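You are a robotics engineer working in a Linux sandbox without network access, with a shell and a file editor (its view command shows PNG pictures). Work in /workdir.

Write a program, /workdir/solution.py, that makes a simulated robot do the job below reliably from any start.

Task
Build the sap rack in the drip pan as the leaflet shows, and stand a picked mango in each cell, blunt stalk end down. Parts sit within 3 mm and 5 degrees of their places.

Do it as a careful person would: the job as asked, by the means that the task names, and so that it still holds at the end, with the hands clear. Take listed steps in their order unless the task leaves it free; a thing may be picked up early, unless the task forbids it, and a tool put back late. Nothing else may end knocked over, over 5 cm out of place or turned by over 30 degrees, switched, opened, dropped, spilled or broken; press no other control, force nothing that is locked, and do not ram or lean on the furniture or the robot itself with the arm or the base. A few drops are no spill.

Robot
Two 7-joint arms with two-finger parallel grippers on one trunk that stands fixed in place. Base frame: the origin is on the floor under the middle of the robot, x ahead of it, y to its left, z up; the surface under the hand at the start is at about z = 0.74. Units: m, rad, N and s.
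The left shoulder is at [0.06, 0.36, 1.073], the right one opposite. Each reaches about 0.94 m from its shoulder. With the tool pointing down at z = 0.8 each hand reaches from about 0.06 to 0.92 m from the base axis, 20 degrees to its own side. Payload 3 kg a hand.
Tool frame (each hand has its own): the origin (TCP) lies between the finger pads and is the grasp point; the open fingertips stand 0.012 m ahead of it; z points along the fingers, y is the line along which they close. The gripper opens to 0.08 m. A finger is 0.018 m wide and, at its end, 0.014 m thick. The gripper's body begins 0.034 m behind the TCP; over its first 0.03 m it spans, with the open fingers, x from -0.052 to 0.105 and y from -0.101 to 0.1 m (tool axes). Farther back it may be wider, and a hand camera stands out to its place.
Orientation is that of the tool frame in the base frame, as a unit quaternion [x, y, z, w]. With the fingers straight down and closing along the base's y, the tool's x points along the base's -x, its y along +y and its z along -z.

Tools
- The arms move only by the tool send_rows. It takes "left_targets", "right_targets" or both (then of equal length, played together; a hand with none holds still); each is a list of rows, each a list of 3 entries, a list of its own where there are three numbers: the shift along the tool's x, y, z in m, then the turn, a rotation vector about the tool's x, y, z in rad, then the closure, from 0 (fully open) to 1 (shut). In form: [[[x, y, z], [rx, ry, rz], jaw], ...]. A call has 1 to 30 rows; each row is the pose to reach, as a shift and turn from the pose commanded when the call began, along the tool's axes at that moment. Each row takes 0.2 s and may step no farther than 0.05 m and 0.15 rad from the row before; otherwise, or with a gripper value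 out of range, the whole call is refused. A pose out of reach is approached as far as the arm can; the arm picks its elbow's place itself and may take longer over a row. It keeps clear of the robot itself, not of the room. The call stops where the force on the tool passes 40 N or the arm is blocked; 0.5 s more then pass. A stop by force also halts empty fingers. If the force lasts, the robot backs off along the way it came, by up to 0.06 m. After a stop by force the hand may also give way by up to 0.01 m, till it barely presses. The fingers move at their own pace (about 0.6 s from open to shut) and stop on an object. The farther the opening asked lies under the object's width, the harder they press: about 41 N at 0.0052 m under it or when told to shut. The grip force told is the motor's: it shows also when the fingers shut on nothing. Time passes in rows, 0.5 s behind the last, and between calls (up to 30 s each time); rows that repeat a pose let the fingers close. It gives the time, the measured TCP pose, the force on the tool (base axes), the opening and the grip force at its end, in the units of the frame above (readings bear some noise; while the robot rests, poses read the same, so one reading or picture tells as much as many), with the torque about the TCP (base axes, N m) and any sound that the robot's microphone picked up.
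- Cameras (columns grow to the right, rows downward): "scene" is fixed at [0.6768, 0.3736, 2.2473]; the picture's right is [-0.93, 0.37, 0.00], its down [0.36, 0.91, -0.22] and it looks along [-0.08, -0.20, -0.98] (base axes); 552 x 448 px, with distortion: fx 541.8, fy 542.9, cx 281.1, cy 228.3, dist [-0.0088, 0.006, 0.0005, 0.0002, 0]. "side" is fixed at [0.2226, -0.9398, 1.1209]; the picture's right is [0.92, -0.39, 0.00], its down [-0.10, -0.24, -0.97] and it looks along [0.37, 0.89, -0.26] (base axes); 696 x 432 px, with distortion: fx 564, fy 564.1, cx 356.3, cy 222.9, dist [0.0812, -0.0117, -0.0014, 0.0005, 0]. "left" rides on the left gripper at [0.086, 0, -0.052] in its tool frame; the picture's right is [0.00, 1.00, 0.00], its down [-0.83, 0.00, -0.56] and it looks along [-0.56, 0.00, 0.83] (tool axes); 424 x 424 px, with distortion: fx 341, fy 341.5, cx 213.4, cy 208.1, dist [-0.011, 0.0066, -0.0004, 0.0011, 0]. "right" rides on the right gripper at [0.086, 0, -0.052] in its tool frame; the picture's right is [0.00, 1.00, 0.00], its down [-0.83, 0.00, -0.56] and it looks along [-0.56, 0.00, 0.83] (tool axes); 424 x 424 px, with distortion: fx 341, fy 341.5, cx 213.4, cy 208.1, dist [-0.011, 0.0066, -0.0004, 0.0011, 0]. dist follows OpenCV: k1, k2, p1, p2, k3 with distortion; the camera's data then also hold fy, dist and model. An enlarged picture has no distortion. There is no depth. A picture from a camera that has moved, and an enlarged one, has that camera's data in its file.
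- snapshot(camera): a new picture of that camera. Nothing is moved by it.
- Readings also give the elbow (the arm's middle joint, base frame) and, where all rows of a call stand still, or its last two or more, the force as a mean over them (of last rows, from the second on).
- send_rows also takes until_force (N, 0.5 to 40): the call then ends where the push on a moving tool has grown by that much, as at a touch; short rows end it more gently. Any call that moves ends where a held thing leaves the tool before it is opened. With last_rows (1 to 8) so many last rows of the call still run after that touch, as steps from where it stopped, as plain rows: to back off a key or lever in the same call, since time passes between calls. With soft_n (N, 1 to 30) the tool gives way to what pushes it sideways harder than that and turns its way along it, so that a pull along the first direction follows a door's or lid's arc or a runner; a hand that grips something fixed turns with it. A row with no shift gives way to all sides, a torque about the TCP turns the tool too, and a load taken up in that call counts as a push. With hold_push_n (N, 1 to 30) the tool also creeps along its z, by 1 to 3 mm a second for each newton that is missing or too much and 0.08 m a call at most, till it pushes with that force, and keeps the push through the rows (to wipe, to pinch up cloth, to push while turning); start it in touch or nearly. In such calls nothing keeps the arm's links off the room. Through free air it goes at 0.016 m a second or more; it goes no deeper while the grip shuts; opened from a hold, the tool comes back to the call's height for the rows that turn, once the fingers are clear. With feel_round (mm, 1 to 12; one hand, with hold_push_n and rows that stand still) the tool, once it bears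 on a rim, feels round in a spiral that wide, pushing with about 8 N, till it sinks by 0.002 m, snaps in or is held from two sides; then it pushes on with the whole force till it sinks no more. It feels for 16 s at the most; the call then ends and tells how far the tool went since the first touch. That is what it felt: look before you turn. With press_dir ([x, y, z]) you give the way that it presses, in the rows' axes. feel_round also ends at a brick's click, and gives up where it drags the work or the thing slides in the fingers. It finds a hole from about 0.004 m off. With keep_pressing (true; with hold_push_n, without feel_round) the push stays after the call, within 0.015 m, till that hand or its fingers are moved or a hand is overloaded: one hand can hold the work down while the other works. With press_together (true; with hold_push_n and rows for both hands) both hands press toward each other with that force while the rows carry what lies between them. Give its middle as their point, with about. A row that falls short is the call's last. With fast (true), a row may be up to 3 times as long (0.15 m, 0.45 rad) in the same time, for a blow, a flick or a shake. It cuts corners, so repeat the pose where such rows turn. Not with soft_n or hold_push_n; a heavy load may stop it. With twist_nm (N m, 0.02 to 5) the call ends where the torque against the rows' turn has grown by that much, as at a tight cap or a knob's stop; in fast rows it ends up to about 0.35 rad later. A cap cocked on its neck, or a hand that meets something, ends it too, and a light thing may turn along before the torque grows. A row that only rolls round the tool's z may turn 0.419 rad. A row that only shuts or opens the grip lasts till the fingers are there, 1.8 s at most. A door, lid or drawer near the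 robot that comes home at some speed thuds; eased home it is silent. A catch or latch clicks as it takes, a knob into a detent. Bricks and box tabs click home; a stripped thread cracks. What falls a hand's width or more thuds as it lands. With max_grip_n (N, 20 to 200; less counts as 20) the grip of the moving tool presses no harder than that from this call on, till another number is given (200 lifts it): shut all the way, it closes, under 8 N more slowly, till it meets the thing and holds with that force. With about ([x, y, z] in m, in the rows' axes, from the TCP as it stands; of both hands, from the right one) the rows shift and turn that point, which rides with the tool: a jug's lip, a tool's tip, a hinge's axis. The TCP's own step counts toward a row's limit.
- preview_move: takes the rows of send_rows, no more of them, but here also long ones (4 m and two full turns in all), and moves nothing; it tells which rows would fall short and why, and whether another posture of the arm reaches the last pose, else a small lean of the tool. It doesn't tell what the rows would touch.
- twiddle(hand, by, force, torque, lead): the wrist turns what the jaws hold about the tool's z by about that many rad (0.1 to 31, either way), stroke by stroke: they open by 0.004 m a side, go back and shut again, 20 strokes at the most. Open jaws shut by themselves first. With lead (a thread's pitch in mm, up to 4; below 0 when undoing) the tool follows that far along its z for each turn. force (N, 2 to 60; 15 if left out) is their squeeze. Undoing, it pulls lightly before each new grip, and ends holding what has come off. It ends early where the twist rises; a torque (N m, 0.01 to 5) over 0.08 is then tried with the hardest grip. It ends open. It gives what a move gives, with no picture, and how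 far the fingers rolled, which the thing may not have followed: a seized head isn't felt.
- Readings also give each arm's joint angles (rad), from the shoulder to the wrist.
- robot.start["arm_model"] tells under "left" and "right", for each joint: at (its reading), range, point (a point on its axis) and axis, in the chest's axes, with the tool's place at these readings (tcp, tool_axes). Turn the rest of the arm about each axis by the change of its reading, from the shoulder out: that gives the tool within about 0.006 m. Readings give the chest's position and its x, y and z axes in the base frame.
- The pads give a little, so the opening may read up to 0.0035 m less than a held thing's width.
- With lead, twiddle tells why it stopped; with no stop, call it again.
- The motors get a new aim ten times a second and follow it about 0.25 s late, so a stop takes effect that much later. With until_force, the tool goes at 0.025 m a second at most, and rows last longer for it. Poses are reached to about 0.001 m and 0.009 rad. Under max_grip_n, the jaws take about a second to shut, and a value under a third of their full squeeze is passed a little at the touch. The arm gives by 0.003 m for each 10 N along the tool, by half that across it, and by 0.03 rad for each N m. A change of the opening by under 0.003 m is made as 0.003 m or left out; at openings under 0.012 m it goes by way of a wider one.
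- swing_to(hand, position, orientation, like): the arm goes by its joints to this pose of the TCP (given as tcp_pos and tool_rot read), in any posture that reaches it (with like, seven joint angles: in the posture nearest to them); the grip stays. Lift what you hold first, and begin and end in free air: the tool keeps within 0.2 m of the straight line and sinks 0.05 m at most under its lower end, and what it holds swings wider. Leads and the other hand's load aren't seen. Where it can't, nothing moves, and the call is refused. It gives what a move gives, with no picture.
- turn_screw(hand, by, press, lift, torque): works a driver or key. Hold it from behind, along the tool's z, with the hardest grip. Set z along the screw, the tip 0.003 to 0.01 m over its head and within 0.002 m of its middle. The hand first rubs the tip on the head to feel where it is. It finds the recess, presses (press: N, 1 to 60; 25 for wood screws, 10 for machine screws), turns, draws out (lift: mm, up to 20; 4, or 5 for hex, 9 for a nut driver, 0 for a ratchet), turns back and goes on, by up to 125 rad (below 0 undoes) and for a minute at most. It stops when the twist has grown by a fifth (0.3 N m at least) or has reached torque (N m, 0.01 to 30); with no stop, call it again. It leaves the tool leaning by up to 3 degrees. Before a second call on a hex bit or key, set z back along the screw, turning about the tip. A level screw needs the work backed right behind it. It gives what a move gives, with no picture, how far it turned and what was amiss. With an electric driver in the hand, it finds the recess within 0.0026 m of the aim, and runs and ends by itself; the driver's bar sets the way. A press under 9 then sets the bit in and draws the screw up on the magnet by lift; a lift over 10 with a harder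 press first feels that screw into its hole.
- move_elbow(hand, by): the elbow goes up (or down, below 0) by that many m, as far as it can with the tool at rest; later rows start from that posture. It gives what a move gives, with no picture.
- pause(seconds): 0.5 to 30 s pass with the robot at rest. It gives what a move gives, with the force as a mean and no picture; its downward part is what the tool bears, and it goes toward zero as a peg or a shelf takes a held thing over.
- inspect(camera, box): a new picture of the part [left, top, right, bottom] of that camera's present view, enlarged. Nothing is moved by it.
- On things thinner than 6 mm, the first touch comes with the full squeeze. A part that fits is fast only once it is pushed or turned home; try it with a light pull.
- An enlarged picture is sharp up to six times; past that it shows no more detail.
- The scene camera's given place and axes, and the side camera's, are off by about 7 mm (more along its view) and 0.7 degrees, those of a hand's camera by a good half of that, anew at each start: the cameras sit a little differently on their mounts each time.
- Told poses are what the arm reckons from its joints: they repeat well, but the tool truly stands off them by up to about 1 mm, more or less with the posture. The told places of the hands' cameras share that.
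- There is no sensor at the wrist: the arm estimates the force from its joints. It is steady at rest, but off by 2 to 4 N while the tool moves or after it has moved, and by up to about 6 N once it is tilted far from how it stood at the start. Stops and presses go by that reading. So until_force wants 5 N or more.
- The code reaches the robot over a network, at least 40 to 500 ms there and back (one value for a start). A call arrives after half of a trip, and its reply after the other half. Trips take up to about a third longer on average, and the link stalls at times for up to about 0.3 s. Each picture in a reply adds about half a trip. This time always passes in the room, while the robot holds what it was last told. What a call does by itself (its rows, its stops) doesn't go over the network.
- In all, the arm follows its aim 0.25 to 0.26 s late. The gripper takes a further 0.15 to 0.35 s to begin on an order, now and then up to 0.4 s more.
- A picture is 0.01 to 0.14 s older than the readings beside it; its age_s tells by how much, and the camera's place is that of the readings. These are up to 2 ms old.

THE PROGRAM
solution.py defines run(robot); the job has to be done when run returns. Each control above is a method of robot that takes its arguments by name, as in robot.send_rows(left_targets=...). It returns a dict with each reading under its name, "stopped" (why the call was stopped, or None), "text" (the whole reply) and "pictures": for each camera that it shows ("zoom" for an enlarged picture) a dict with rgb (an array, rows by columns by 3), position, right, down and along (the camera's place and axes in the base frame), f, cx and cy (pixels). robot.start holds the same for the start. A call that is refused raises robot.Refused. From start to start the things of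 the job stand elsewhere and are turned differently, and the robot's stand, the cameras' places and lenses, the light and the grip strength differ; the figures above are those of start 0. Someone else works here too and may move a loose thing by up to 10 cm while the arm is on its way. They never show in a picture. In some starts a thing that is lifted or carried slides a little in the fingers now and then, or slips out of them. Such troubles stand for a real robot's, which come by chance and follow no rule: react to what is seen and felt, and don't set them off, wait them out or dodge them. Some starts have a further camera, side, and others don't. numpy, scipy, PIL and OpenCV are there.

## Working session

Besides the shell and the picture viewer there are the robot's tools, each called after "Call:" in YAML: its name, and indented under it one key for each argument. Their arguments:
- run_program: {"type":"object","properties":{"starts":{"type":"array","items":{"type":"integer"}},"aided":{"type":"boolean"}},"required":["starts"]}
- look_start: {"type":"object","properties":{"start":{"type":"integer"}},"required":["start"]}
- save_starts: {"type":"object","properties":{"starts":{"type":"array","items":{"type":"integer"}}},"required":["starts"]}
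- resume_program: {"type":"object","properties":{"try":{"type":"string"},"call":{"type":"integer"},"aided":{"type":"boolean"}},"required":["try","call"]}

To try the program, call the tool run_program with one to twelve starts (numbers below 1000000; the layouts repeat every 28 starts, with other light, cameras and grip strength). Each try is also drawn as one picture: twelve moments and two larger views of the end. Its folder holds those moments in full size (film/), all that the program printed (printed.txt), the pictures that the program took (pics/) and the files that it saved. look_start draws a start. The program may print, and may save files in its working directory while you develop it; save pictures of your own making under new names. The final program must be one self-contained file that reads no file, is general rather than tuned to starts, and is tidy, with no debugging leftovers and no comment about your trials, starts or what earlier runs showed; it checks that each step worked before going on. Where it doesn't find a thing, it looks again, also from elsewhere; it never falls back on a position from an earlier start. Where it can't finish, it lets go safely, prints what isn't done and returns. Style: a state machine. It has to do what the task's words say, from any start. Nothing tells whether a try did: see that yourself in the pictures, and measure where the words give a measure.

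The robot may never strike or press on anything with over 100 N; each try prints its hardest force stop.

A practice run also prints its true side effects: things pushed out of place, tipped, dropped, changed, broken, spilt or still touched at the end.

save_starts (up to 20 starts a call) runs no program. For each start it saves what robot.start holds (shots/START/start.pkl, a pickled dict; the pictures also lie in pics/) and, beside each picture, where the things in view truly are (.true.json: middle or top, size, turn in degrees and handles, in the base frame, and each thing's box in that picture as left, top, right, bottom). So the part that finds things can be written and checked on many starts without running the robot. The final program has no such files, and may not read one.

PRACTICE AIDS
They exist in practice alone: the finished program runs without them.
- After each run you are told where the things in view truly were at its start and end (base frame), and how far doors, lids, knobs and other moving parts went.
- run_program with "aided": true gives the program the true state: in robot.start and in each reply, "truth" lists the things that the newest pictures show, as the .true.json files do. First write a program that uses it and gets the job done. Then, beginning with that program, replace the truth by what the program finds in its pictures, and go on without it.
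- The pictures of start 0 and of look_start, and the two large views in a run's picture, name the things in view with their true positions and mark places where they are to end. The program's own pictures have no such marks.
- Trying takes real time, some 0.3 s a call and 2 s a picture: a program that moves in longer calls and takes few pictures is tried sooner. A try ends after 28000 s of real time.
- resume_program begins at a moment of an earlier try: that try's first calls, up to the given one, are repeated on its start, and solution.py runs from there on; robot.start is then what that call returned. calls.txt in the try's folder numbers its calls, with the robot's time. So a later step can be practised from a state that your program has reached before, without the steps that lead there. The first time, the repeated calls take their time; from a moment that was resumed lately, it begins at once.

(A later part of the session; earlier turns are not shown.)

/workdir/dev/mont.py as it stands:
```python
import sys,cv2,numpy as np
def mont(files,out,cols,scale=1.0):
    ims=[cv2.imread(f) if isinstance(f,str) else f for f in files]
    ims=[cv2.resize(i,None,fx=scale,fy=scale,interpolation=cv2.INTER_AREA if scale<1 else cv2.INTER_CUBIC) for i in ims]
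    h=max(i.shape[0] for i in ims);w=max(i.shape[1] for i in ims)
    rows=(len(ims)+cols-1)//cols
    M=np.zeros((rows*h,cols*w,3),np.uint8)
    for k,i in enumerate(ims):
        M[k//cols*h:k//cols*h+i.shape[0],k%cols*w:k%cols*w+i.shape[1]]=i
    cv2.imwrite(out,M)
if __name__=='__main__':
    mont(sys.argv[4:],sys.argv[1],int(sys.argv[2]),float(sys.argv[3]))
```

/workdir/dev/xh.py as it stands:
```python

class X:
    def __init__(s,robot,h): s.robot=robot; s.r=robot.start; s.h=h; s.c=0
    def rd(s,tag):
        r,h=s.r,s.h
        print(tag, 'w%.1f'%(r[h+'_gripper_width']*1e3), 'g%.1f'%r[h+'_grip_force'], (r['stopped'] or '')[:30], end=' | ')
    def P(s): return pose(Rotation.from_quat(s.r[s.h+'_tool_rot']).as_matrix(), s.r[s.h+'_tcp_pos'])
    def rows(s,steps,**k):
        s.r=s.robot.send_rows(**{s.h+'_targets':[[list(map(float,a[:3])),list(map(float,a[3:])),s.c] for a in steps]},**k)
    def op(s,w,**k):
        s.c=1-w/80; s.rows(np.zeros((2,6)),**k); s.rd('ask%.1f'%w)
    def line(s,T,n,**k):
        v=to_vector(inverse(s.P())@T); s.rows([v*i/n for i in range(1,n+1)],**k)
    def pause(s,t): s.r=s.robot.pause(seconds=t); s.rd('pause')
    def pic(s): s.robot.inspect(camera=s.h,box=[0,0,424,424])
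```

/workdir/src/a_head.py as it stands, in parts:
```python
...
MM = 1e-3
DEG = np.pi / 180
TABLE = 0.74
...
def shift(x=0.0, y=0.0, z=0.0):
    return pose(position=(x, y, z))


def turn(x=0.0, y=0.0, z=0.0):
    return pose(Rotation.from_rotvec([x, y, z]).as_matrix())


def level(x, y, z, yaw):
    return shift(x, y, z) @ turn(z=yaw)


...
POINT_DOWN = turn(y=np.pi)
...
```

```bash
cd /workdir && sed -n '322,332p' runs/010_start4/calls.txt; grep -A1 "== carry" runs/010_start4/debug.txt | grep fit | cut -c1-120; grep -A1 "== carry" runs/010_start14/debug.txt | grep fit | cut -c1-120; cat > dev/x1.py <<'E'

def run(robot):
    x=X(robot,'right'); T0=x.P()
    x.pic()
    x.op(0,max_grip_n=20); x.pause(1); x.pause(5); x.pic()
    for z in (1,2,3,5,7,10,15,25):
        x.line(shift(z=z*MM)@T0,2); x.rd('z%d'%z)
    x.pic()
    x.line(shift(z=0.15)@T0,5); x.rd('up')
    x.line(shift(z=0.15)@T0@turn(z=0.9),6); x.rd('roll')
    x.line(shift(z=0.15)@T0@turn(y=-0.4),8); x.rd('pitch')
    x.line(shift(z=0.15)@T0,4); x.rd('back'); x.pause(5); x.pic()
    x.line(shift(z=0.02)@T0,5); x.line(T0,8); x.rd('down')
    x.op(64); x.pic(); print()
    x.line(shift(z=0.1)@x.P(),8)
E
cat src/a_head.py dev/xh.py dev/x1.py > solution.py
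```

```text
322 425.0 s send_rows
323 425.8 s send_rows
324 426.6 s send_rows
325 428.9 s send_rows
326 429.7 s send_rows
327 430.5 s send_rows
328 431.3 s send_rows
329 433.1 s send_rows
330 435.1 s send_rows
331 437.2 s send_rows
332 438.8 s swing_to
[52] fit39 end plate share 0.88 moved [ 1.16  0.06  0.33  0.07 -0.32 -0.06] at [537.12 -89.18 875.83] 56.4
[83] fit48 end plate share 1.00 moved [-0.9   0.06  1.11  0.07  0.1  -0.06] at [307.2   62.01 876.21] 56.0
[114] fit57 bearer rod share 0.83 moved [ 0.   -0.13  0.    0.    0.28 -0.17] at [412.43 -28.01 914.6 ] -34.0
[146] fit66 bearer rod share 0.95 moved [-0.    0.16 -1.6  -0.   -3.23  0.02] at [431.3   -0.09 913.  ] -34.2
[177] fit75 side rail share 0.98 moved [ 0.24  0.02  0.05 -0.04 -0.27 -0.03] at [402.96 -42.58 933.86] -33.3
[208] fit84 side rail share 1.00 moved [-0.37  0.02  0.03 -0.02 -0.28 -0.02] at [440.15  15.89 934.33] -33.8
[240] fit93 cell divider share 1.00 moved [-0.24  0.01  0.37  0.05  0.22 -0.02] at [478.71 -52.62 933.97] 56.0
[271] fit102 cell divider share 1.00 moved [-0.1   0.01  0.11  0.04 -0.1  -0.02] at [422.43 -14.8  933.91] 56.2
[302] fit111 cell divider share 1.00 moved [-0.5   0.01 -0.17  0.06  0.17 -0.03] at [364.11  23.92 933.63] 55.9
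[333] fit118 drip pan share 0.67 moved [-0.76  0.3   0.17 -0.01  0.09 -0.05] at [422.15 -14.35 739.85] 146.2
[371] fit124 drip pan share 0.77 moved [ 0.18  0.06 -0.16  0.03 -0.07  0.12] at [421.22 -14.75 739.64] 146.1
[403] fit130 drip pan share 0.65 moved [-0.16  0.36 -0.09 -0.04  0.05 -0.21] at [420.86 -14.82 739.69] 146.0
[435] fit136 drip pan share 0.66 moved [ 0.17  0.18 -0.24 -0.05 -0.08  0.14] at [421.12 -14.51 739.76] 146.1
[52] fit39 end plate share 0.85 moved [ 0.21  0.04  1.37  0.1  -0.1  -0.01] at [509.2  186.52 877.17] 130.4
[84] fit48 end plate share 0.97 moved [ 0.65  0.03  0.15  0.09 -0.12 -0.05] at [299.29   7.66 875.15] 130.4
[116] fit57 bearer rod share 0.86 moved [-0.   -0.25 -1.85  0.   -2.13  0.28] at [415.33  83.9  912.55] -139.5
[147] fit66 bearer rod share 0.86 moved [-0.   -0.24 -1.56  0.   -2.21  0.29] at [395.04 110.46 912.74] -139.2
[178] fit75 side rail share 0.92 moved [ 0.79  0.04 -0.07 -0.1   0.18 -0.04] at [426.23  68.6  933.83] -139.8
[208] fit84 side rail share 0.98 moved [ 0.08  0.04 -0.74 -0.03 -0.29  0.01] at [384.35 123.3  932.96] -139.9
[241] fit93 cell divider share 0.94 moved [ 1.09 -0.04  0.29  0.08 -1.03  0.1 ] at [456.7  141.65 935.09] 130.6
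[273] fit102 cell divider share 0.90 moved [ 0.7  -0.03  0.78  0.09 -0.43  0.1 ] at [405.29  96.5  934.58] 130.7
[303] fit111 cell divider share 0.86 moved [ 0.81 -0.04  0.75  0.09 -0.89  0.11] at [352.48  52.63 934.55] 130.7
[333] fit118 drip pan share 0.81 moved [-0.71  0.43  0.15 -0.    0.01  0.04] at [404.06  96.34 740.14] 40.5
[370] fit124 drip pan share 0.66 moved [-0.21  0.16 -0.23  0.01  0.05 -0.12] at [404.57  96.35 740.1 ] 40.4
[406] fit130 drip pan share 0.66 moved [-0.14  0.83 -0.67 -0.15 -0.05 -0.55] at [405.13  96.53 739.59] 40.0
[440] fit136 drip pan share 0.63 moved [ 0.23  0.19 -0.07 -0.04 -0.08 -0.02] at [405.2   96.73 739.53] 40.0
```

Call:
resume_program:
  try: "010_start4"
  call: 328

```text
start 4: the program ran to its end; ended at 469 s after 25 calls; force stops 0; side effects: sap mango broken; picture: runs/015_start4/film.png
truly, at the start (base frame, m): drip pan middle [0.422, -0.014, 0.753], turned 146.0 degrees; end plate middle [0.459, -0.385, 0.795], turned -28.0 degrees; end plate middle [0.439, -0.422, 0.795], turned -28.0 degrees; cell divider middle [0.519, -0.275, 0.766], turned -28.0 degrees; cell divider middle [0.499, -0.312, 0.766], turned -28.0 degrees; cell divider middle [0.479, -0.348, 0.766], turned -28.0 degrees; bearer rod middle [0.444, 0.32, 0.761], turned -62.0 degrees; side rail middle [0.518, 0.36, 0.766], turned -62.0 degrees; bearer rod middle [0.481, 0.34, 0.761], turned -62.0 degrees; side rail middle [0.555, 0.38, 0.766], turned -62.0 degrees; picked mango middle [0.712, -0.219, 0.763], turned -8.0 degrees; picked mango middle [0.683, -0.317, 0.763], turned -15.0 degrees; picked mango middle [0.667, -0.435, 0.763], turned 11.0 degrees; picked mango middle [0.7, -0.098, 0.763], turned -81.0 degrees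; plate stand middle [0.479, -0.348, 0.75], turned -118.0 degrees; rail rest middle [0.5, 0.35, 0.751], turned -62.0 degrees
truly, at the end (base frame, m): drip pan middle [0.422, -0.014, 0.753], turned 146.0 degrees; end plate middle [0.536, -0.091, 0.792], turned 56.0 degrees; end plate middle [0.307, 0.062, 0.792], turned 56.0 degrees; cell divider middle [0.479, -0.053, 0.821], turned 56.0 degrees; cell divider middle [0.364, 0.024, 0.821], turned 56.0 degrees; cell divider middle [0.421, -0.014, 0.821], turned 56.0 degrees; bearer rod middle [0.411, -0.027, 0.784], turned -34.0 degrees; side rail middle [0.44, 0.014, 0.821], turned -34.0 degrees; bearer rod middle [0.432, -0.001, 0.784], turned -33.0 degrees; side rail middle [0.402, -0.043, 0.821], turned -34.0 degrees; picked mango middle [0.712, -0.219, 0.763], turned -8.0 degrees; picked mango middle [0.683, -0.316, 0.763], turned -14.0 degrees; picked mango middle [0.667, -0.435, 0.763], turned 11.0 degrees; picked mango middle [0.7, -0.098, 0.763], turned -81.0 degrees; plate stand middle [0.479, -0.348, 0.75], turned -118.0 degrees; leaflet middle [0.933, 0.009, 0.873], turned -98.0 degrees
ask0.0 w46.8 g16.8  | pause w43.5 g17.5  | pause w42.6 g16.6  | z1 w42.4 g16.8  | z2 w42.4 g16.9  | z3 w42.1 g17.7  | z5 w42.1 g17.7  | z7 w42.1 g17.3  | z10 w42.0 g17.6  | z15 w42.0 g17.2  | z25 w42.0 g17.1  | up w42.0 g16.7  | roll w42.0 g17.2  | pitch w42.0 g16.7  | back w42.0 g17.7  | pause w42.0 g17.0  | down w42.0 g17.2  | ask64.0 w64.0 g0.1  |
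```

```bash
cd /workdir && python3 dev/mont.py dev/m.png 5 0.9 $(ls runs/015_start4/pics/*.png | tail -5) $(ls runs/014_start0/pics/*.png | tail -9 | head -5); grep -n "plan" runs/007_start0/debug.txt | head -3; grep -n -A8 "^def grips" runs/007_start0/solution.py
```

```text
32:[31] plan right mango seat None cost 2.5 grip [ -22.      0.4     0.     15.17    0.79 -173.36] [ 1.    0.49  0.2   1.89 -0.52  0.83 -1.28]
55:[60] plan right end plate seat 1 cost 0.4 grip [ 0.  0. 84.  0. -0.  0.] [ 0.65  0.59  0.17  1.53 -0.11  1.04 -2.09]
79:[86] plan right end plate seat 0 cost 0.3 grip [ 0.  0. 84.  0. -0.  0.] [ 0.36 -0.    0.12  2.39  0.    0.76  0.68]
947:def grips(kind):
948-    """The ways to hold a sort of thing, each with a cost."""
949-    if kind is MANGO:
950-        return [(shift(x * MM, y * MM) @ turn(z=bend * DEG) @ turn(x=roll) @ turn(y=-lean * DEG)
951-                 @ POINT_DOWN @ turn(z=flip), abs(x + 22) / 5)
952-                for x, y, bend in ((-22, 0.4, 6), (-28, -0.4, 8)) for roll in (0, np.pi)
953-                for lean, flip in ((48, np.pi), (38, np.pi), (26, np.pi), (10, np.pi), (20, 0), (5, 0))]
954-    leans = (0, -12, 12) if kind in (ROD, RAIL) else (0, -12, 12, -24, 24)
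955-    return [(shift(z=kind.grip_height) @ turn(y=lean * DEG) @ POINT_DOWN @ turn(z=flip), abs(lean) / 8)
```

View /workdir/dev/m.png

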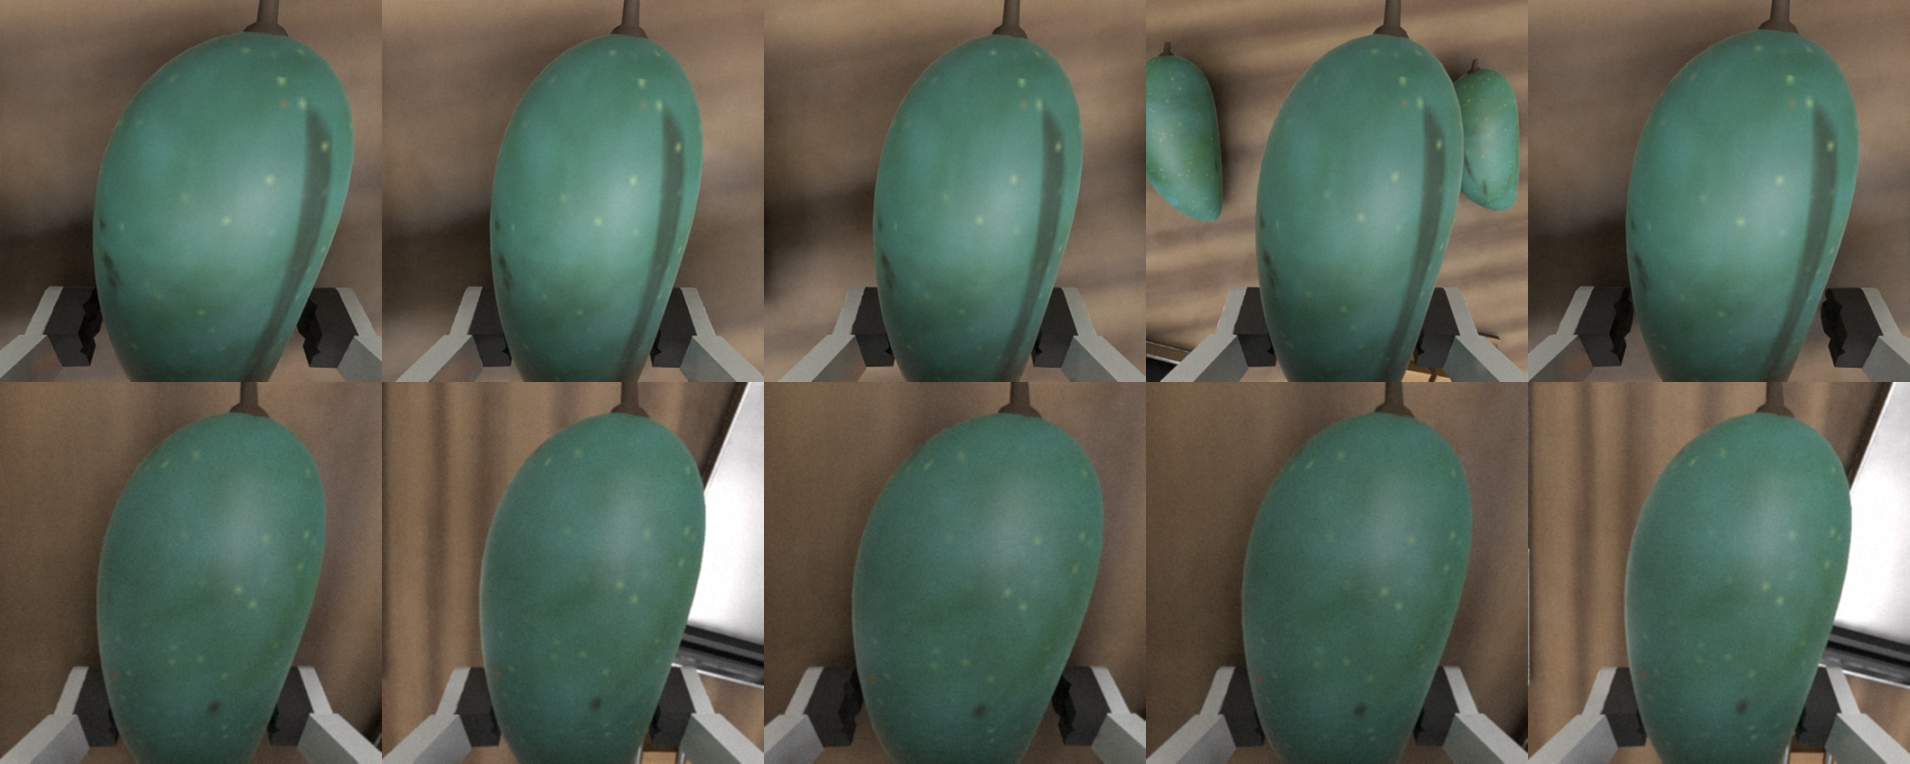

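```bash
cd /workdir && cat >> dev/xh.py <<'E'

def LM(x,y,yaw): return level(x*MM,y*MM,TABLE+23.5*MM,yaw*DEG)@turn(y=-6.2*DEG)
M4=[LM(682.47,-317.45,-15.7),LM(667.55,-434.58,11.5),LM(712.15,-219.41,-8.4),LM(699.91,-97.16,-81.8)]
def GG(x=-22,y=0.4,bend=6,lean=10,z=0): return shift(x*MM,y*MM,z*MM)@turn(z=bend*DEG)@turn(y=-lean*DEG)@POINT_DOWN@turn(z=np.pi)
def goto(x,T):
    x.line(shift(z=0.09)@x.P(),6); x.line(shift(z=0.09)@T,16); x.line(shift(z=0.02)@T,5); x.line(T,6); x.line(T,2); x.line(T,2)
E
cat > dev/x1.py <<'E'

def run(robot):
    x=X(robot,'right'); x.op(68)
    for M,G in zip(M4,(GG(x=-8,y=1.2,bend=3),GG(),GG(),GG())):
        goto(x,M@G)
        x.op(0,max_grip_n=20); x.pause(1); x.pause(5); x.pause(5); x.pic()
        x.op(68); x.pic(); print()
    x.line(shift(z=0.1)@x.P(),8)
E
cat src/a_head.py dev/xh.py dev/x1.py > solution.py
```

```text
(no output)
```

Call:
resume_program:
  try: "010_start4"
  call: 328

```text
start 4: the program ran to its end; ended at 546 s after 54 calls; force stops 0; side effects: sap mango broken; sap mango broken; picture: runs/016_start4/film.png
truly, at the start (base frame, m): drip pan middle [0.422, -0.014, 0.753], turned 146.0 degrees; end plate middle [0.459, -0.385, 0.795], turned -28.0 degrees; end plate middle [0.439, -0.422, 0.795], turned -28.0 degrees; cell divider middle [0.519, -0.275, 0.766], turned -28.0 degrees; cell divider middle [0.499, -0.312, 0.766], turned -28.0 degrees; cell divider middle [0.479, -0.348, 0.766], turned -28.0 degrees; bearer rod middle [0.444, 0.32, 0.761], turned -62.0 degrees; side rail middle [0.518, 0.36, 0.766], turned -62.0 degrees; bearer rod middle [0.481, 0.34, 0.761], turned -62.0 degrees; side rail middle [0.555, 0.38, 0.766], turned -62.0 degrees; picked mango middle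 [0.712, -0.219, 0.763], turned -8.0 degrees; picked mango middle [0.683, -0.317, 0.763], turned -15.0 degrees; picked mango middle [0.667, -0.435, 0.763], turned 11.0 degrees; picked mango middle [0.7, -0.098, 0.763], turned -81.0 degrees; plate stand middle [0.479, -0.348, 0.75], turned -118.0 degrees; rail rest middle [0.5, 0.35, 0.751], turned -62.0 degrees
truly, at the end (base frame, m): drip pan middle [0.422, -0.014, 0.753], turned 146.0 degrees; end plate middle [0.536, -0.091, 0.792], turned 56.0 degrees; end plate middle [0.307, 0.062, 0.792], turned 56.0 degrees; cell divider middle [0.479, -0.053, 0.821], turned 56.0 degrees; cell divider middle [0.364, 0.024, 0.821], turned 56.0 degrees; cell divider middle [0.421, -0.014, 0.821], turned 56.0 degrees; bearer rod middle [0.411, -0.027, 0.784], turned -34.0 degrees; side rail middle [0.44, 0.014, 0.821], turned -34.0 degrees; bearer rod middle [0.432, -0.001, 0.784], turned -33.0 degrees; side rail middle [0.402, -0.043, 0.821], turned -34.0 degrees; picked mango middle [0.712, -0.218, 0.763], turned -9.0 degrees; picked mango middle [0.683, -0.316, 0.763], turned -15.0 degrees; picked mango middle [0.667, -0.433, 0.763], turned 10.0 degrees; picked mango middle [0.702, -0.098, 0.763], turned -82.0 degrees; leaflet middle [0.933, 0.009, 0.873], turned -98.0 degrees; plate stand middle [0.479, -0.348, 0.75], turned -118.0 degrees
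ask68.0 w68.6 g0.0  | ask0.0 w48.2 g17.1  | pause w44.5 g17.3  | pause w44.0 g16.3  | pause w44.0 g17.1  | ask68.0 w67.9 g0.1  | 
ask0.0 w46.9 g19.0  | pause w45.5 g17.7  | pause w45.4 g17.3  | pause w45.4 g17.3  | ask68.0 w68.5 g0.0  | 
ask0.0 w47.0 g17.6  | pause w45.4 g16.7  | pause w45.4 g17.3  | pause w45.4 g16.9  | ask68.0 w68.5 g0.0  | 
ask0.0 w45.6 g17.8  | pause w43.5 g16.7  | pause w43.5 g17.0  | pause w43.1 g18.0  | ask68.0 w68.0 g0.0  |
```

```bash
cd /workdir
cat > dev/x1.py <<'E'

def run(robot):
    x=X(robot,'right'); x.op(68)
    for M,w0 in zip(M4,(57,57,55.5,55.5)):
        goto(x,M@GG(x=-13,y=1,bend=4))
        for k in range(4):
            x.op(w0-3.05*k,max_grip_n=20)
            if x.r['right_grip_force']>1: x.pause(2)
            if x.r['right_grip_force']>8: break
        x.pause(5)
        x.op(68); print()
    x.line(shift(z=0.1)@x.P(),8)
E
sed -i "s/(r\['stopped'\] or '')\[:30\]/(r['stopped'] or '')[31:45]/" dev/xh.py
cat src/a_head.py dev/xh.py dev/x1.py > solution.py
```

```text
(no output)
```

Call:
resume_program:
  try: "010_start4"
  call: 328

```text
start 4: the program ran to its end; ended at 555 s after 60 calls; force stops 0; side effects: none; picture: runs/017_start4/film.png
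truly, at the start (base frame, m): drip pan middle [0.422, -0.014, 0.753], turned 146.0 degrees; end plate middle [0.459, -0.385, 0.795], turned -28.0 degrees; end plate middle [0.439, -0.422, 0.795], turned -28.0 degrees; cell divider middle [0.519, -0.275, 0.766], turned -28.0 degrees; cell divider middle [0.499, -0.312, 0.766], turned -28.0 degrees; cell divider middle [0.479, -0.348, 0.766], turned -28.0 degrees; bearer rod middle [0.444, 0.32, 0.761], turned -62.0 degrees; side rail middle [0.518, 0.36, 0.766], turned -62.0 degrees; bearer rod middle [0.481, 0.34, 0.761], turned -62.0 degrees; side rail middle [0.555, 0.38, 0.766], turned -62.0 degrees; picked mango middle [0.712, -0.219, 0.763], turned -8.0 degrees; picked mango middle [0.683, -0.317, 0.763], turned -15.0 degrees; picked mango middle [0.667, -0.435, 0.763], turned 11.0 degrees; picked mango middle [0.7, -0.098, 0.763], turned -81.0 degrees; plate stand middle [0.479, -0.348, 0.75], turned -118.0 degrees; rail rest middle [0.5, 0.35, 0.751], turned -62.0 degrees
truly, at the end (base frame, m): drip pan middle [0.422, -0.014, 0.753], turned 146.0 degrees; end plate middle [0.536, -0.091, 0.792], turned 56.0 degrees; end plate middle [0.307, 0.062, 0.792], turned 56.0 degrees; cell divider middle [0.479, -0.053, 0.821], turned 56.0 degrees; cell divider middle [0.364, 0.024, 0.821], turned 56.0 degrees; cell divider middle [0.421, -0.014, 0.821], turned 56.0 degrees; bearer rod middle [0.411, -0.027, 0.784], turned -34.0 degrees; side rail middle [0.44, 0.014, 0.821], turned -34.0 degrees; bearer rod middle [0.432, -0.001, 0.784], turned -33.0 degrees; side rail middle [0.402, -0.043, 0.821], turned -34.0 degrees; picked mango middle [0.713, -0.218, 0.763], turned -8.0 degrees; picked mango middle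 [0.683, -0.317, 0.763], turned -15.0 degrees; picked mango middle [0.667, -0.434, 0.763], turned 11.0 degrees; picked mango middle [0.701, -0.098, 0.763], turned -81.0 degrees; leaflet middle [0.933, 0.009, 0.873], turned -98.0 degrees; plate stand middle [0.479, -0.348, 0.75], turned -118.0 degrees
ask68.0 w68.6 g0.0  | ask57.0 w58.7 g0.1  | ask54.0 w53.8 g0.3  | ask50.9 w51.8 g4.3  | pause w51.8 g4.3  | ask47.9 w49.8 g11.4  | pause w49.8 g12.1  | pause w49.8 g11.4  | ask68.0 w67.9 g0.1  | 
ask57.0 w56.8 g0.0  | ask54.0 w53.9 g0.1  | ask50.9 w51.9 g4.5  | pause w51.9 g3.8  | ask47.9 w50.0 g11.9  | pause w50.0 g11.8  | pause w50.0 g11.1  | ask68.0 w68.0 g0.1  | 
ask55.5 w55.0 g0.1  | ask52.5 w52.6 g2.3 the held thing | pause w52.6 g1.8  | ask49.4 w50.5 g7.5  | pause w50.5 g7.3  | ask46.4 w49.4 g14.2  | pause w49.4 g14.5  | pause w49.4 g14.7  | ask68.0 w68.5 g0.1  | 
ask55.5 w55.7 g0.0  | ask52.5 w51.7 g4.4  | pause w51.5 g4.6  | ask49.4 w50.5 g7.2  | pause w50.5 g7.3  | ask46.4 w49.0 g12.6  | pause w49.0 g13.5  | pause w49.0 g13.2  | ask68.0 w68.0 g0.1  |
```

```bash
cd /workdir
cat > dev/x1.py <<'E'

def run(robot):
    x=X(robot,'right'); x.op(68)
    def q(w):
        x.c=1-w/80; x.rows(np.zeros((2,6)),max_grip_n=20)
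    for M in M4[:3]:
        goto(x,M@GG(x=-13,y=1,bend=4,lean=20)); T0=x.P()
        for off in (0.6,-0.6,0.3,-0.3):
            q(62); q(54.8+off); q(51.75+off); x.rd(''); q(48.7+off); x.rd('')
        q(62); q(48.7); x.rd('direct')
        q(62); q(54.8); q(51.75); q(48.7); x.rd('final'); x.pic()
        x.line(shift(z=0.02)@T0,4); x.line(shift(z=0.15)@T0,5); x.rd('up'); x.pic()
        x.line(shift(z=0.15)@T0@turn(y=-1.2),10); x.rd('pitch'); x.pause(10); x.pic()
        x.line(shift(z=0.15)@T0,10); x.rd('back'); x.pic()
        x.line(shift(z=0.02)@T0,5); x.line(T0,8); x.rd('down')
        x.op(68); print()
    x.line(shift(z=0.1)@x.P(),8)
E
cat src/a_head.py dev/xh.py dev/x1.py > solution.py
```

```text
(no output)
```

Call:
resume_program:
  try: "010_start4"
  call: 328

```text
start 4: the program ran to its end; ended at 632 s after 122 calls; force stops 0; side effects: none; picture: runs/018_start4/film.png
truly, at the start (base frame, m): drip pan middle [0.422, -0.014, 0.753], turned 146.0 degrees; end plate middle [0.459, -0.385, 0.795], turned -28.0 degrees; end plate middle [0.439, -0.422, 0.795], turned -28.0 degrees; cell divider middle [0.519, -0.275, 0.766], turned -28.0 degrees; cell divider middle [0.499, -0.312, 0.766], turned -28.0 degrees; cell divider middle [0.479, -0.348, 0.766], turned -28.0 degrees; bearer rod middle [0.444, 0.32, 0.761], turned -62.0 degrees; side rail middle [0.518, 0.36, 0.766], turned -62.0 degrees; bearer rod middle [0.481, 0.34, 0.761], turned -62.0 degrees; side rail middle [0.555, 0.38, 0.766], turned -62.0 degrees; picked mango middle [0.712, -0.219, 0.763], turned -8.0 degrees; picked mango middle [0.683, -0.317, 0.763], turned -15.0 degrees; picked mango middle [0.667, -0.435, 0.763], turned 11.0 degrees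; picked mango middle [0.7, -0.098, 0.763], turned -81.0 degrees; plate stand middle [0.479, -0.348, 0.75], turned -118.0 degrees; rail rest middle [0.5, 0.35, 0.751], turned -62.0 degrees
truly, at the end (base frame, m): drip pan middle [0.422, -0.014, 0.753], turned 146.0 degrees; end plate middle [0.536, -0.091, 0.792], turned 56.0 degrees; end plate middle [0.307, 0.062, 0.792], turned 56.0 degrees; cell divider middle [0.479, -0.053, 0.821], turned 56.0 degrees; cell divider middle [0.364, 0.024, 0.821], turned 56.0 degrees; cell divider middle [0.421, -0.014, 0.821], turned 56.0 degrees; bearer rod middle [0.411, -0.027, 0.784], turned -34.0 degrees; side rail middle [0.44, 0.014, 0.821], turned -34.0 degrees; bearer rod middle [0.432, -0.001, 0.784], turned -33.0 degrees; side rail middle [0.402, -0.043, 0.821], turned -34.0 degrees; picked mango middle [0.713, -0.219, 0.763], turned -7.0 degrees; picked mango middle [0.682, -0.317, 0.763], turned -15.0 degrees; picked mango middle [0.668, -0.433, 0.763], turned 15.0 degrees; picked mango middle [0.7, -0.098, 0.763], turned -81.0 degrees; plate stand middle [0.479, -0.348, 0.75], turned -118.0 degrees; leaflet middle [0.933, 0.009, 0.873], turned -98.0 degrees
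ask68.0 w68.6 g0.0  |  w52.9 g1.3  |  w51.0 g7.2  |  w51.9 g3.4  |  w50.4 g9.4  |  w52.2 g3.1  |  w50.5 g8.5  |  w52.2 g3.1  |  w50.4 g8.7  | direct w50.5 g7.8  | final w50.5 g7.3  | up w50.5 g8.2  | pitch w50.5 g8.0  | pause w50.5 g7.7  | back w50.5 g7.6  | down w50.5 g7.8  | ask68.0 w68.5 g0.0  | 
 w51.9 g3.8  |  w51.0 g8.0  |  w52.1 g3.5  |  w50.3 g12.0  |  w52.2 g3.5 the held thing |  w50.5 g9.3  |  w51.8 g4.1  |  w50.4 g10.3  | direct w50.5 g8.2  | final w49.4 g2.8  | up w49.4 g2.4  | pitch w49.3 g2.8  | pause w49.4 g2.5  | back w49.3 g2.9  | down w49.4 g2.7  | ask68.0 w68.5 g0.1  | 
 w52.9 g1.5  |  w50.8 g7.5  |  w51.9 g3.4  |  w50.3 g9.1  |  w52.1 g2.9 the held thing |  w51.0 g7.2  |  w51.9 g3.0  |  w50.3 g9.2  | direct w50.7 g6.7  | final w50.5 g7.5  | up w50.5 g7.4  | pitch w50.5 g7.5  | pause w50.5 g8.0  | back w50.5 g7.5  | down w50.5 g7.4  | ask68.0 w68.5 g0.1  |
```

```bash
cd /workdir && python3 dev/mont.py dev/m.png 4 0.7 $(ls runs/018_start4/pics/*.png | tail -12)
```

```text
(no output)
```

View /workdir/dev/m.png

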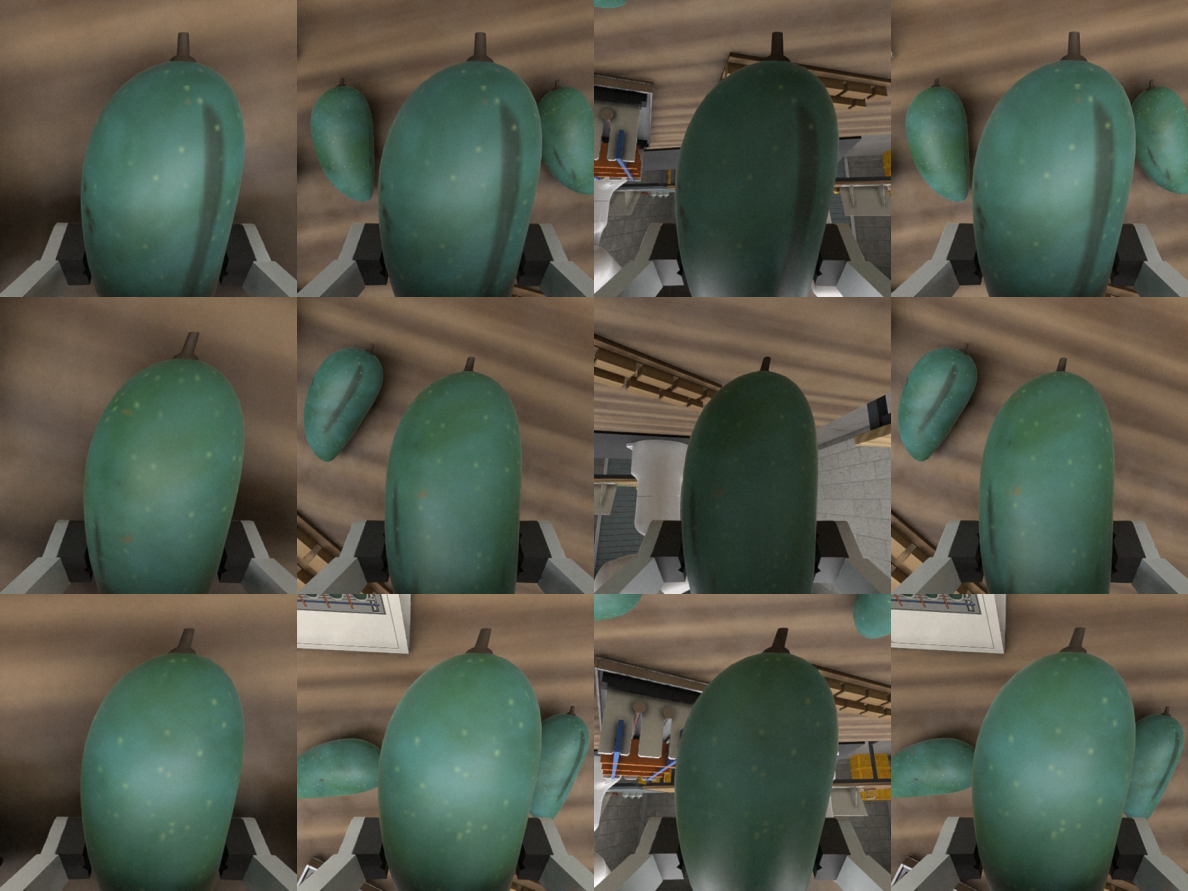

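```bash
cd /workdir && cat > dev/x1.py <<'E'

def run(robot):
    x=X(robot,'right'); x.op(68)
    out=[]
    def q(w,n=2):
        t=x.r['time']; x.c=1-w/80; x.rows(np.zeros((n,6)),max_grip_n=20); r=x.r
        out.append('%.1f>%.1f/%.1fN/%.1fs%s'%(w,r['right_gripper_width']*1e3,r['right_grip_force'],r['time']-t,'!' if r['stopped'] else ''))
        return r['right_gripper_width']*1e3,r['right_grip_force']
    for i,M in enumerate(M4):
        goto(x,M@GG(x=-13,y=1,bend=4,lean=20)); w0=52.7
        for k in range(24):
            q(w0+7); out.pop()
            if i%2==0: w,g=q(w0-4.2)
            else: q(w0+2); out.pop(); q(w0-1.1); w,g=q(w0-4.2)
            if g<4.5 or g>15:
                out.append('ANOM'); q(w0+7); q(w0-0.5); w,g=q(w0-3.6); w0=w+g/3.6
            out.append('\n')
        x.op(68); out.append('\n')
    x.line(shift(z=0.1)@x.P(),8)
    open('t.txt','w').write(' '.join(out))
E
cat src/a_head.py dev/xh.py dev/x1.py > solution.py
```

```text
(no output)
```

Call:
resume_program:
  try: "010_start4"
  call: 328

```text
start 4: the program ran to its end; ended at 887 s after 327 calls; force stops 0; side effects: sap mango broken; picture: runs/019_start4/film.png
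truly, at the start (base frame, m): drip pan middle [0.422, -0.014, 0.753], turned 146.0 degrees; end plate middle [0.459, -0.385, 0.795], turned -28.0 degrees; end plate middle [0.439, -0.422, 0.795], turned -28.0 degrees; cell divider middle [0.519, -0.275, 0.766], turned -28.0 degrees; cell divider middle [0.499, -0.312, 0.766], turned -28.0 degrees; cell divider middle [0.479, -0.348, 0.766], turned -28.0 degrees; bearer rod middle [0.444, 0.32, 0.761], turned -62.0 degrees; side rail middle [0.518, 0.36, 0.766], turned -62.0 degrees; bearer rod middle [0.481, 0.34, 0.761], turned -62.0 degrees; side rail middle [0.555, 0.38, 0.766], turned -62.0 degrees; picked mango middle [0.712, -0.219, 0.763], turned -8.0 degrees; picked mango middle [0.683, -0.317, 0.763], turned -15.0 degrees; picked mango middle [0.667, -0.435, 0.763], turned 11.0 degrees; picked mango middle [0.7, -0.098, 0.763], turned -81.0 degrees; plate stand middle [0.479, -0.348, 0.75], turned -118.0 degrees; rail rest middle [0.5, 0.35, 0.751], turned -62.0 degrees
truly, at the end (base frame, m): drip pan middle [0.422, -0.014, 0.753], turned 146.0 degrees; end plate middle [0.536, -0.091, 0.792], turned 56.0 degrees; end plate middle [0.307, 0.062, 0.792], turned 56.0 degrees; cell divider middle [0.479, -0.053, 0.821], turned 56.0 degrees; cell divider middle [0.364, 0.024, 0.821], turned 56.0 degrees; cell divider middle [0.421, -0.014, 0.821], turned 56.0 degrees; bearer rod middle [0.411, -0.027, 0.784], turned -34.0 degrees; side rail middle [0.44, 0.014, 0.821], turned -34.0 degrees; bearer rod middle [0.432, -0.001, 0.784], turned -33.0 degrees; side rail middle [0.402, -0.043, 0.821], turned -34.0 degrees; picked mango middle [0.715, -0.218, 0.763], turned -7.0 degrees; picked mango middle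 [0.686, -0.318, 0.763], turned -15.0 degrees; picked mango middle [0.669, -0.433, 0.763], turned 13.0 degrees; picked mango middle [0.701, -0.103, 0.763], turned -80.0 degrees; leaflet middle [0.933, 0.009, 0.873], turned -98.0 degrees; plate stand middle [0.479, -0.348, 0.75], turned -118.0 degrees
ask68.0 w68.6 g0.0  | ask68.0 w68.3 g0.1  | ask68.0 w68.3 g0.0  | ask68.0 w68.2 g0.0  | ask68.0 w68.0 g0.1  |
```

```bash
cd /workdir && cat runs/019_start4/t.txt | tr -d '\n' | sed 's/   / \n/g' | cut -c1-1500
```

```text
48.5>50.5/8.5N/1.4s  48.5>50.5/8.8N/1.4s  48.5>50.3/9.1N/1.5s  48.5>50.3/8.9N/1.6s  48.5>50.3/8.3N/1.6s  48.5>50.3/8.3N/1.6s  48.5>50.0/9.4N/1.6s  48.5>50.4/8.4N/1.6s  48.5>50.3/7.9N/1.4s  48.5>50.3/7.8N/1.8s  48.5>50.0/8.8N/1.6s  48.5>50.3/7.6N/1.8s  48.5>50.0/8.8N/1.6s  48.5>50.3/8.2N/1.6s  48.5>50.3/8.2N/1.4s  48.5>50.3/7.7N/1.6s  48.5>50.3/8.2N/1.4s  48.5>50.3/8.1N/1.8s  48.5>50.3/8.6N/1.6s  48.5>50.3/7.6N/1.6s  48.5>50.3/7.8N/1.4s  48.5>50.3/8.2N/1.5s  48.5>50.0/9.2N/1.8s  48.5>50.3/8.0N/1.6s 
51.6>52.4/3.5N/1.2s 48.5>50.5/8.5N/1.2s  51.6>52.4/2.9N/1.5s 48.5>50.5/7.8N/1.2s  51.6>52.4/3.0N/1.0s 48.5>50.5/8.4N/1.2s  51.6>52.4/2.9N/1.5s 48.5>50.5/8.2N/1.4s  51.6>52.4/2.5N/1.0s 48.5>50.5/8.7N/1.2s  51.6>52.2/2.7N/1.0s 48.5>50.4/8.0N/1.2s  51.6>52.1/3.0N/1.5s 48.5>50.4/8.3N/1.1s  51.6>52.1/3.1N/1.5s 48.5>50.3/9.0N/1.4s  51.6>52.1/3.0N/1.5s 48.5>50.3/8.1N/1.2s  51.6>52.1/2.9N/1.0s 48.5>50.4/8.5N/1.2s  51.6>52.1/2.7N/1.0s 48.5>50.3/7.7N/1.2s  51.6>51.9/2.5N/1.5s 48.5>50.3/8.7N/1.2s  51.6>51.9/2.8N/1.5s 48.5>50.3/8.7N/1.2s  51.6>51.9/3.3N/1.0s 48.5>50.3/8.8N/1.1s  51.6>51.9/2.6N/1.5s 48.5>50.3/8.5N/1.4s  51.6>52.1/2.8N/1.0s 48.5>50.3/8.1N/1.2s  51.6>51.9/2.8N/1.0s 48.5>50.3/8.7N/1.3s  51.6>51.9/3.0N/1.5s 48.5>50.3/8.4N/1.4s  51.6>52.1/2.8N/1.0s 48.5>50.3/8.5N/1.4s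  51.6>51.9/2.6N/1.5s 48.5>50.3/8.1N/1.4s  51.6>51.9/2.8N/1.5s 48.5>50.3/8.6N/1.2s  51.6>51.9/3.4N/1.5s 48.5>50.3/9.0N/1.4s  51.6>51.9/3.0N/1.0s 48.5>50.3/8.6N/1.4s  51.6>51.9/2.7N/1.0s 48.5>50.3/8.8N/1.3s 
48.5>50.5/8.6N/1.4s  48.5>50.5/8.1N/1.4s  48.5>50.4/8.6N/1.4s  48.5>50.4/8.1N/1.7s  48.5>50.5/7.9N/1.6s  48.5>50.4/7.8N/1.6s  48.5>50.4/7.6N/1.8s  48.5>50.5/7.6N/1.9s  48.5>50.4/8.5N/1.8s  48.5>50.4/7.8N/1.6s  48.5>50.3/9.3N/1.6s  48.5>50.3/8.0N/1.6s  48.5>50.0/9.7N/1.6s  48.5>50.4/7.7N/1.6s  48.5>50.3/8.8N/1.8s  48.5>50.3/8.2N/1.6s  48.5>50.0/9.9N/1.6s  48.5>50.3/7.7N/1.6s  48.5>50.3/8.2N/1.4s  48.5>50.3/8.5N/1.6s  48.5>50.3/8.1N/1.6s  48.5>50.3/7.7N/1.8s  48.5>50.3/8.0N/1.6s  48.5>50.3/8.2N/1.4s 
51.6>52.1/3.2N/1.5s 48.5>50.4/9.0N/1.4s  51.6>52.2/3.0N/1.0s 48.5>50.4/8.9N/1.4s  51.6>52.2/2.5N/1.0s 48.5>50.4/8.0N/1.2s  51.6>52.1/2.9N/1.0s 48.5>50.4/8.2N/1.2s  51.6>52.1/3.0N/1.0s 48.5>50.3/8.6N/1.4s  51.6>52.1/3.3N/1.0s 48.5>50.3/8.2N/1.1s  51.6>52.1/3.1N/1.5s 48.5>50.3/8.2N/1.4s  51.6>52.1/3.1N/1.0s 48.5>50.3/8.2N/1.4s  51.6>51.9/2.6N/1.0s 48.5>50.3/8.6N/1.3s  51.6>51.9/3.1N/1.5s 48.5>50.3/8.8N/1.4s  51.6>51.9/2.6N/1.5s 48.5>50.3/8.6N/1.4s  51.6>51.9/2.6N/1.0s 48.5>50.1/8.3N/1.4s  51.6>51.9/2.8N/1.0s 48.5>50.1/8.2N/1.4s  51.6>51.4/3.5N/1.3s! 48.5>50.3/6.8N/1.2s  51.6>51.9/2.7N/1.5s 48.5>50.1/8.6N/1.2s  51.6>51.8/2.4N/1.0s 48.5>50.0/8.4N/1.2s  51.6>51.0/4.8N/1.4s! 48.5>50.1/7.8N/1.2s  51.6>51.9/0.1N/1.5s 48.5>48.6/2.3N/1.0s ANOM 59.7>59.6/0.1N/1.4s 52.2>51.7/0.1N/1.9s 49.1>49.0/1.9N/1.0s  48.4>48.6/2.8N/1.5s 45.3>46.8/7.8N/1.2s  48.4>43.5/19.3N/1.2s! 45.3>46.1/2.4N/1.0s ANOM 56.5>56.1/0.0N/1.2s 49.0>48.2/0.0N/2.0s 45.9>45.9/2.7N/1.1s!  45.6>41.2/20.9N/1.5s! 42.5>43.4/3.9N/1.5s ANOM 53.7>53.3/0.1N/1.2s 46.2>45.4/0.1N/1.8s 43.1>43.4/4.2N/1.5s  43.5>44.0/1.8N/1.0s 40.4>42.1/8.3N/1.4s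  43.5>44.0/2.4N/1.0s 40.4>42.1/8.8N/1.2s  43.5>43.8/2.4N/1.5s 40.4>42.1/8.7N/1.4s  
```

```bash
cd /workdir
cat > dev/x1.py <<'E'

def run(robot):
    x=X(robot,'right'); x.op(68)
    out=[]
    def q(w,n=2):
        t=x.r['time']; x.c=1-w/80; x.rows(np.zeros((n,6)),max_grip_n=20); r=x.r
        return '%.1f/%.0f%s'%(r['right_gripper_width']*1e3,r['right_grip_force'],'!' if r['stopped'] else '')
    for M,asks in zip(M4,((47.7,47.2,46.7),(49.2,49.7,50.2),(47.2,46.2,45.2),(49.0,47.0,46.0))):
        goto(x,M@GG(x=-13,y=1,bend=4,lean=20))
        for a in asks:
            out.append('\n%.1f:'%a)
            for k in range(10):
                q(66); out.append(q(a))
        x.op(68); out.append('\n')
    x.line(shift(z=0.1)@x.P(),8)
    print(' '.join(out))
E
cat src/a_head.py dev/xh.py dev/x1.py > solution.py
```

```text
(no output)
```

Call:
resume_program:
  try: "010_start4"
  call: 328

```text
start 4: the program ran to its end; ended at 875 s after 270 calls; force stops 0; side effects: sap mango broken; picture: runs/020_start4/film.png
truly, at the start (base frame, m): drip pan middle [0.422, -0.014, 0.753], turned 146.0 degrees; end plate middle [0.459, -0.385, 0.795], turned -28.0 degrees; end plate middle [0.439, -0.422, 0.795], turned -28.0 degrees; cell divider middle [0.519, -0.275, 0.766], turned -28.0 degrees; cell divider middle [0.499, -0.312, 0.766], turned -28.0 degrees; cell divider middle [0.479, -0.348, 0.766], turned -28.0 degrees; bearer rod middle [0.444, 0.32, 0.761], turned -62.0 degrees; side rail middle [0.518, 0.36, 0.766], turned -62.0 degrees; bearer rod middle [0.481, 0.34, 0.761], turned -62.0 degrees; side rail middle [0.555, 0.38, 0.766], turned -62.0 degrees; picked mango middle [0.712, -0.219, 0.763], turned -8.0 degrees; picked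 mango middle [0.683, -0.317, 0.763], turned -15.0 degrees; picked mango middle [0.667, -0.435, 0.763], turned 11.0 degrees; picked mango middle [0.7, -0.098, 0.763], turned -81.0 degrees; plate stand middle [0.479, -0.348, 0.75], turned -118.0 degrees; rail rest middle [0.5, 0.35, 0.751], turned -62.0 degrees
truly, at the end (base frame, m): drip pan middle [0.422, -0.014, 0.753], turned 146.0 degrees; end plate middle [0.536, -0.091, 0.792], turned 56.0 degrees; end plate middle [0.307, 0.062, 0.792], turned 56.0 degrees; cell divider middle [0.479, -0.053, 0.821], turned 56.0 degrees; cell divider middle [0.364, 0.024, 0.821], turned 56.0 degrees; cell divider middle [0.421, -0.014, 0.821], turned 56.0 degrees; bearer rod middle [0.411, -0.027, 0.784], turned -34.0 degrees; side rail middle [0.44, 0.014, 0.821], turned -34.0 degrees; bearer rod middle [0.432, -0.001, 0.784], turned -33.0 degrees; side rail middle [0.402, -0.043, 0.821], turned -34.0 degrees; picked mango middle [0.717, -0.219, 0.763], turned -7.0 degrees; picked mango middle [0.687, -0.317, 0.763], turned -14.0 degrees; picked mango middle [0.67, -0.433, 0.763], turned 13.0 degrees; picked mango middle [0.7, -0.1, 0.763], turned -80.0 degrees; leaflet middle [0.933, 0.009, 0.873], turned -98.0 degrees; plate stand middle [0.479, -0.348, 0.75], turned -118.0 degrees
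ask68.0 w68.6 g0.0  | ask68.0 w68.3 g0.0  | ask68.0 w68.0 g0.1  | ask68.0 w67.6 g0.1  | ask68.0 w67.9 g0.1  | 
47.7: 50.3/10 50.1/11 50.1/10 50.3/10 50.3/10 50.1/11 50.0/10 50.0/10 50.0/10 50.0/10 
47.2: 49.8/10 49.8/10 49.8/10 49.7/11 49.7/10 49.8/10 49.4/12 49.6/10 49.6/10 49.6/10 
46.7: 48.9/11 49.4/10 49.4/10 49.3/10 49.3/10 49.3/10 49.3/10 49.3/10 49.3/9 49.3/10 
 
49.2: 50.7/8 50.8/7 50.8/7 50.8/7 50.7/7 50.5/8 50.4/8 50.8/6 50.5/7 50.5/7 
49.7: 51.1/6 50.7/7 50.8/6 50.7/7 50.7/7 51.1/5 50.7/7 50.5/6 50.7/6 51.1/5 
50.2: 51.4/4 51.1/5 51.4/4 51.1/5 51.0/5 51.0/5 51.0/5 51.2/4 51.1/5 51.1/5 
 
47.2: 50.1/11 49.8/12 49.7/13 49.7/13 50.0/11 50.0/11 49.8/10 49.8/10 49.8/10 49.8/10 
46.2: 49.3/14 49.1/14 49.3/14 49.3/13 49.1/14 49.1/14 49.1/14 49.1/13 49.3/14 49.1/14 
45.2: 48.4/15 48.7/14 48.6/14 48.4/14 48.6/14 48.4/14 48.4/14 48.4/13 48.6/13 48.6/13 
 
49.0: 50.5/8 50.7/7 50.7/7 50.7/6 50.5/7 50.5/7 50.3/9 48.9/0! 48.7/2 50.7/0 
47.0: 47.9/4 48.0/4 48.2/4 48.2/4 48.2/4 48.2/4 48.2/3 48.2/4 42.7/20! 46.8/0 
46.0: 46.1/1 46.3/1 47.7/0 46.1/1 46.1/1 46.3/1 44.7/4 46.1/1 46.1/2 45.8/0
```

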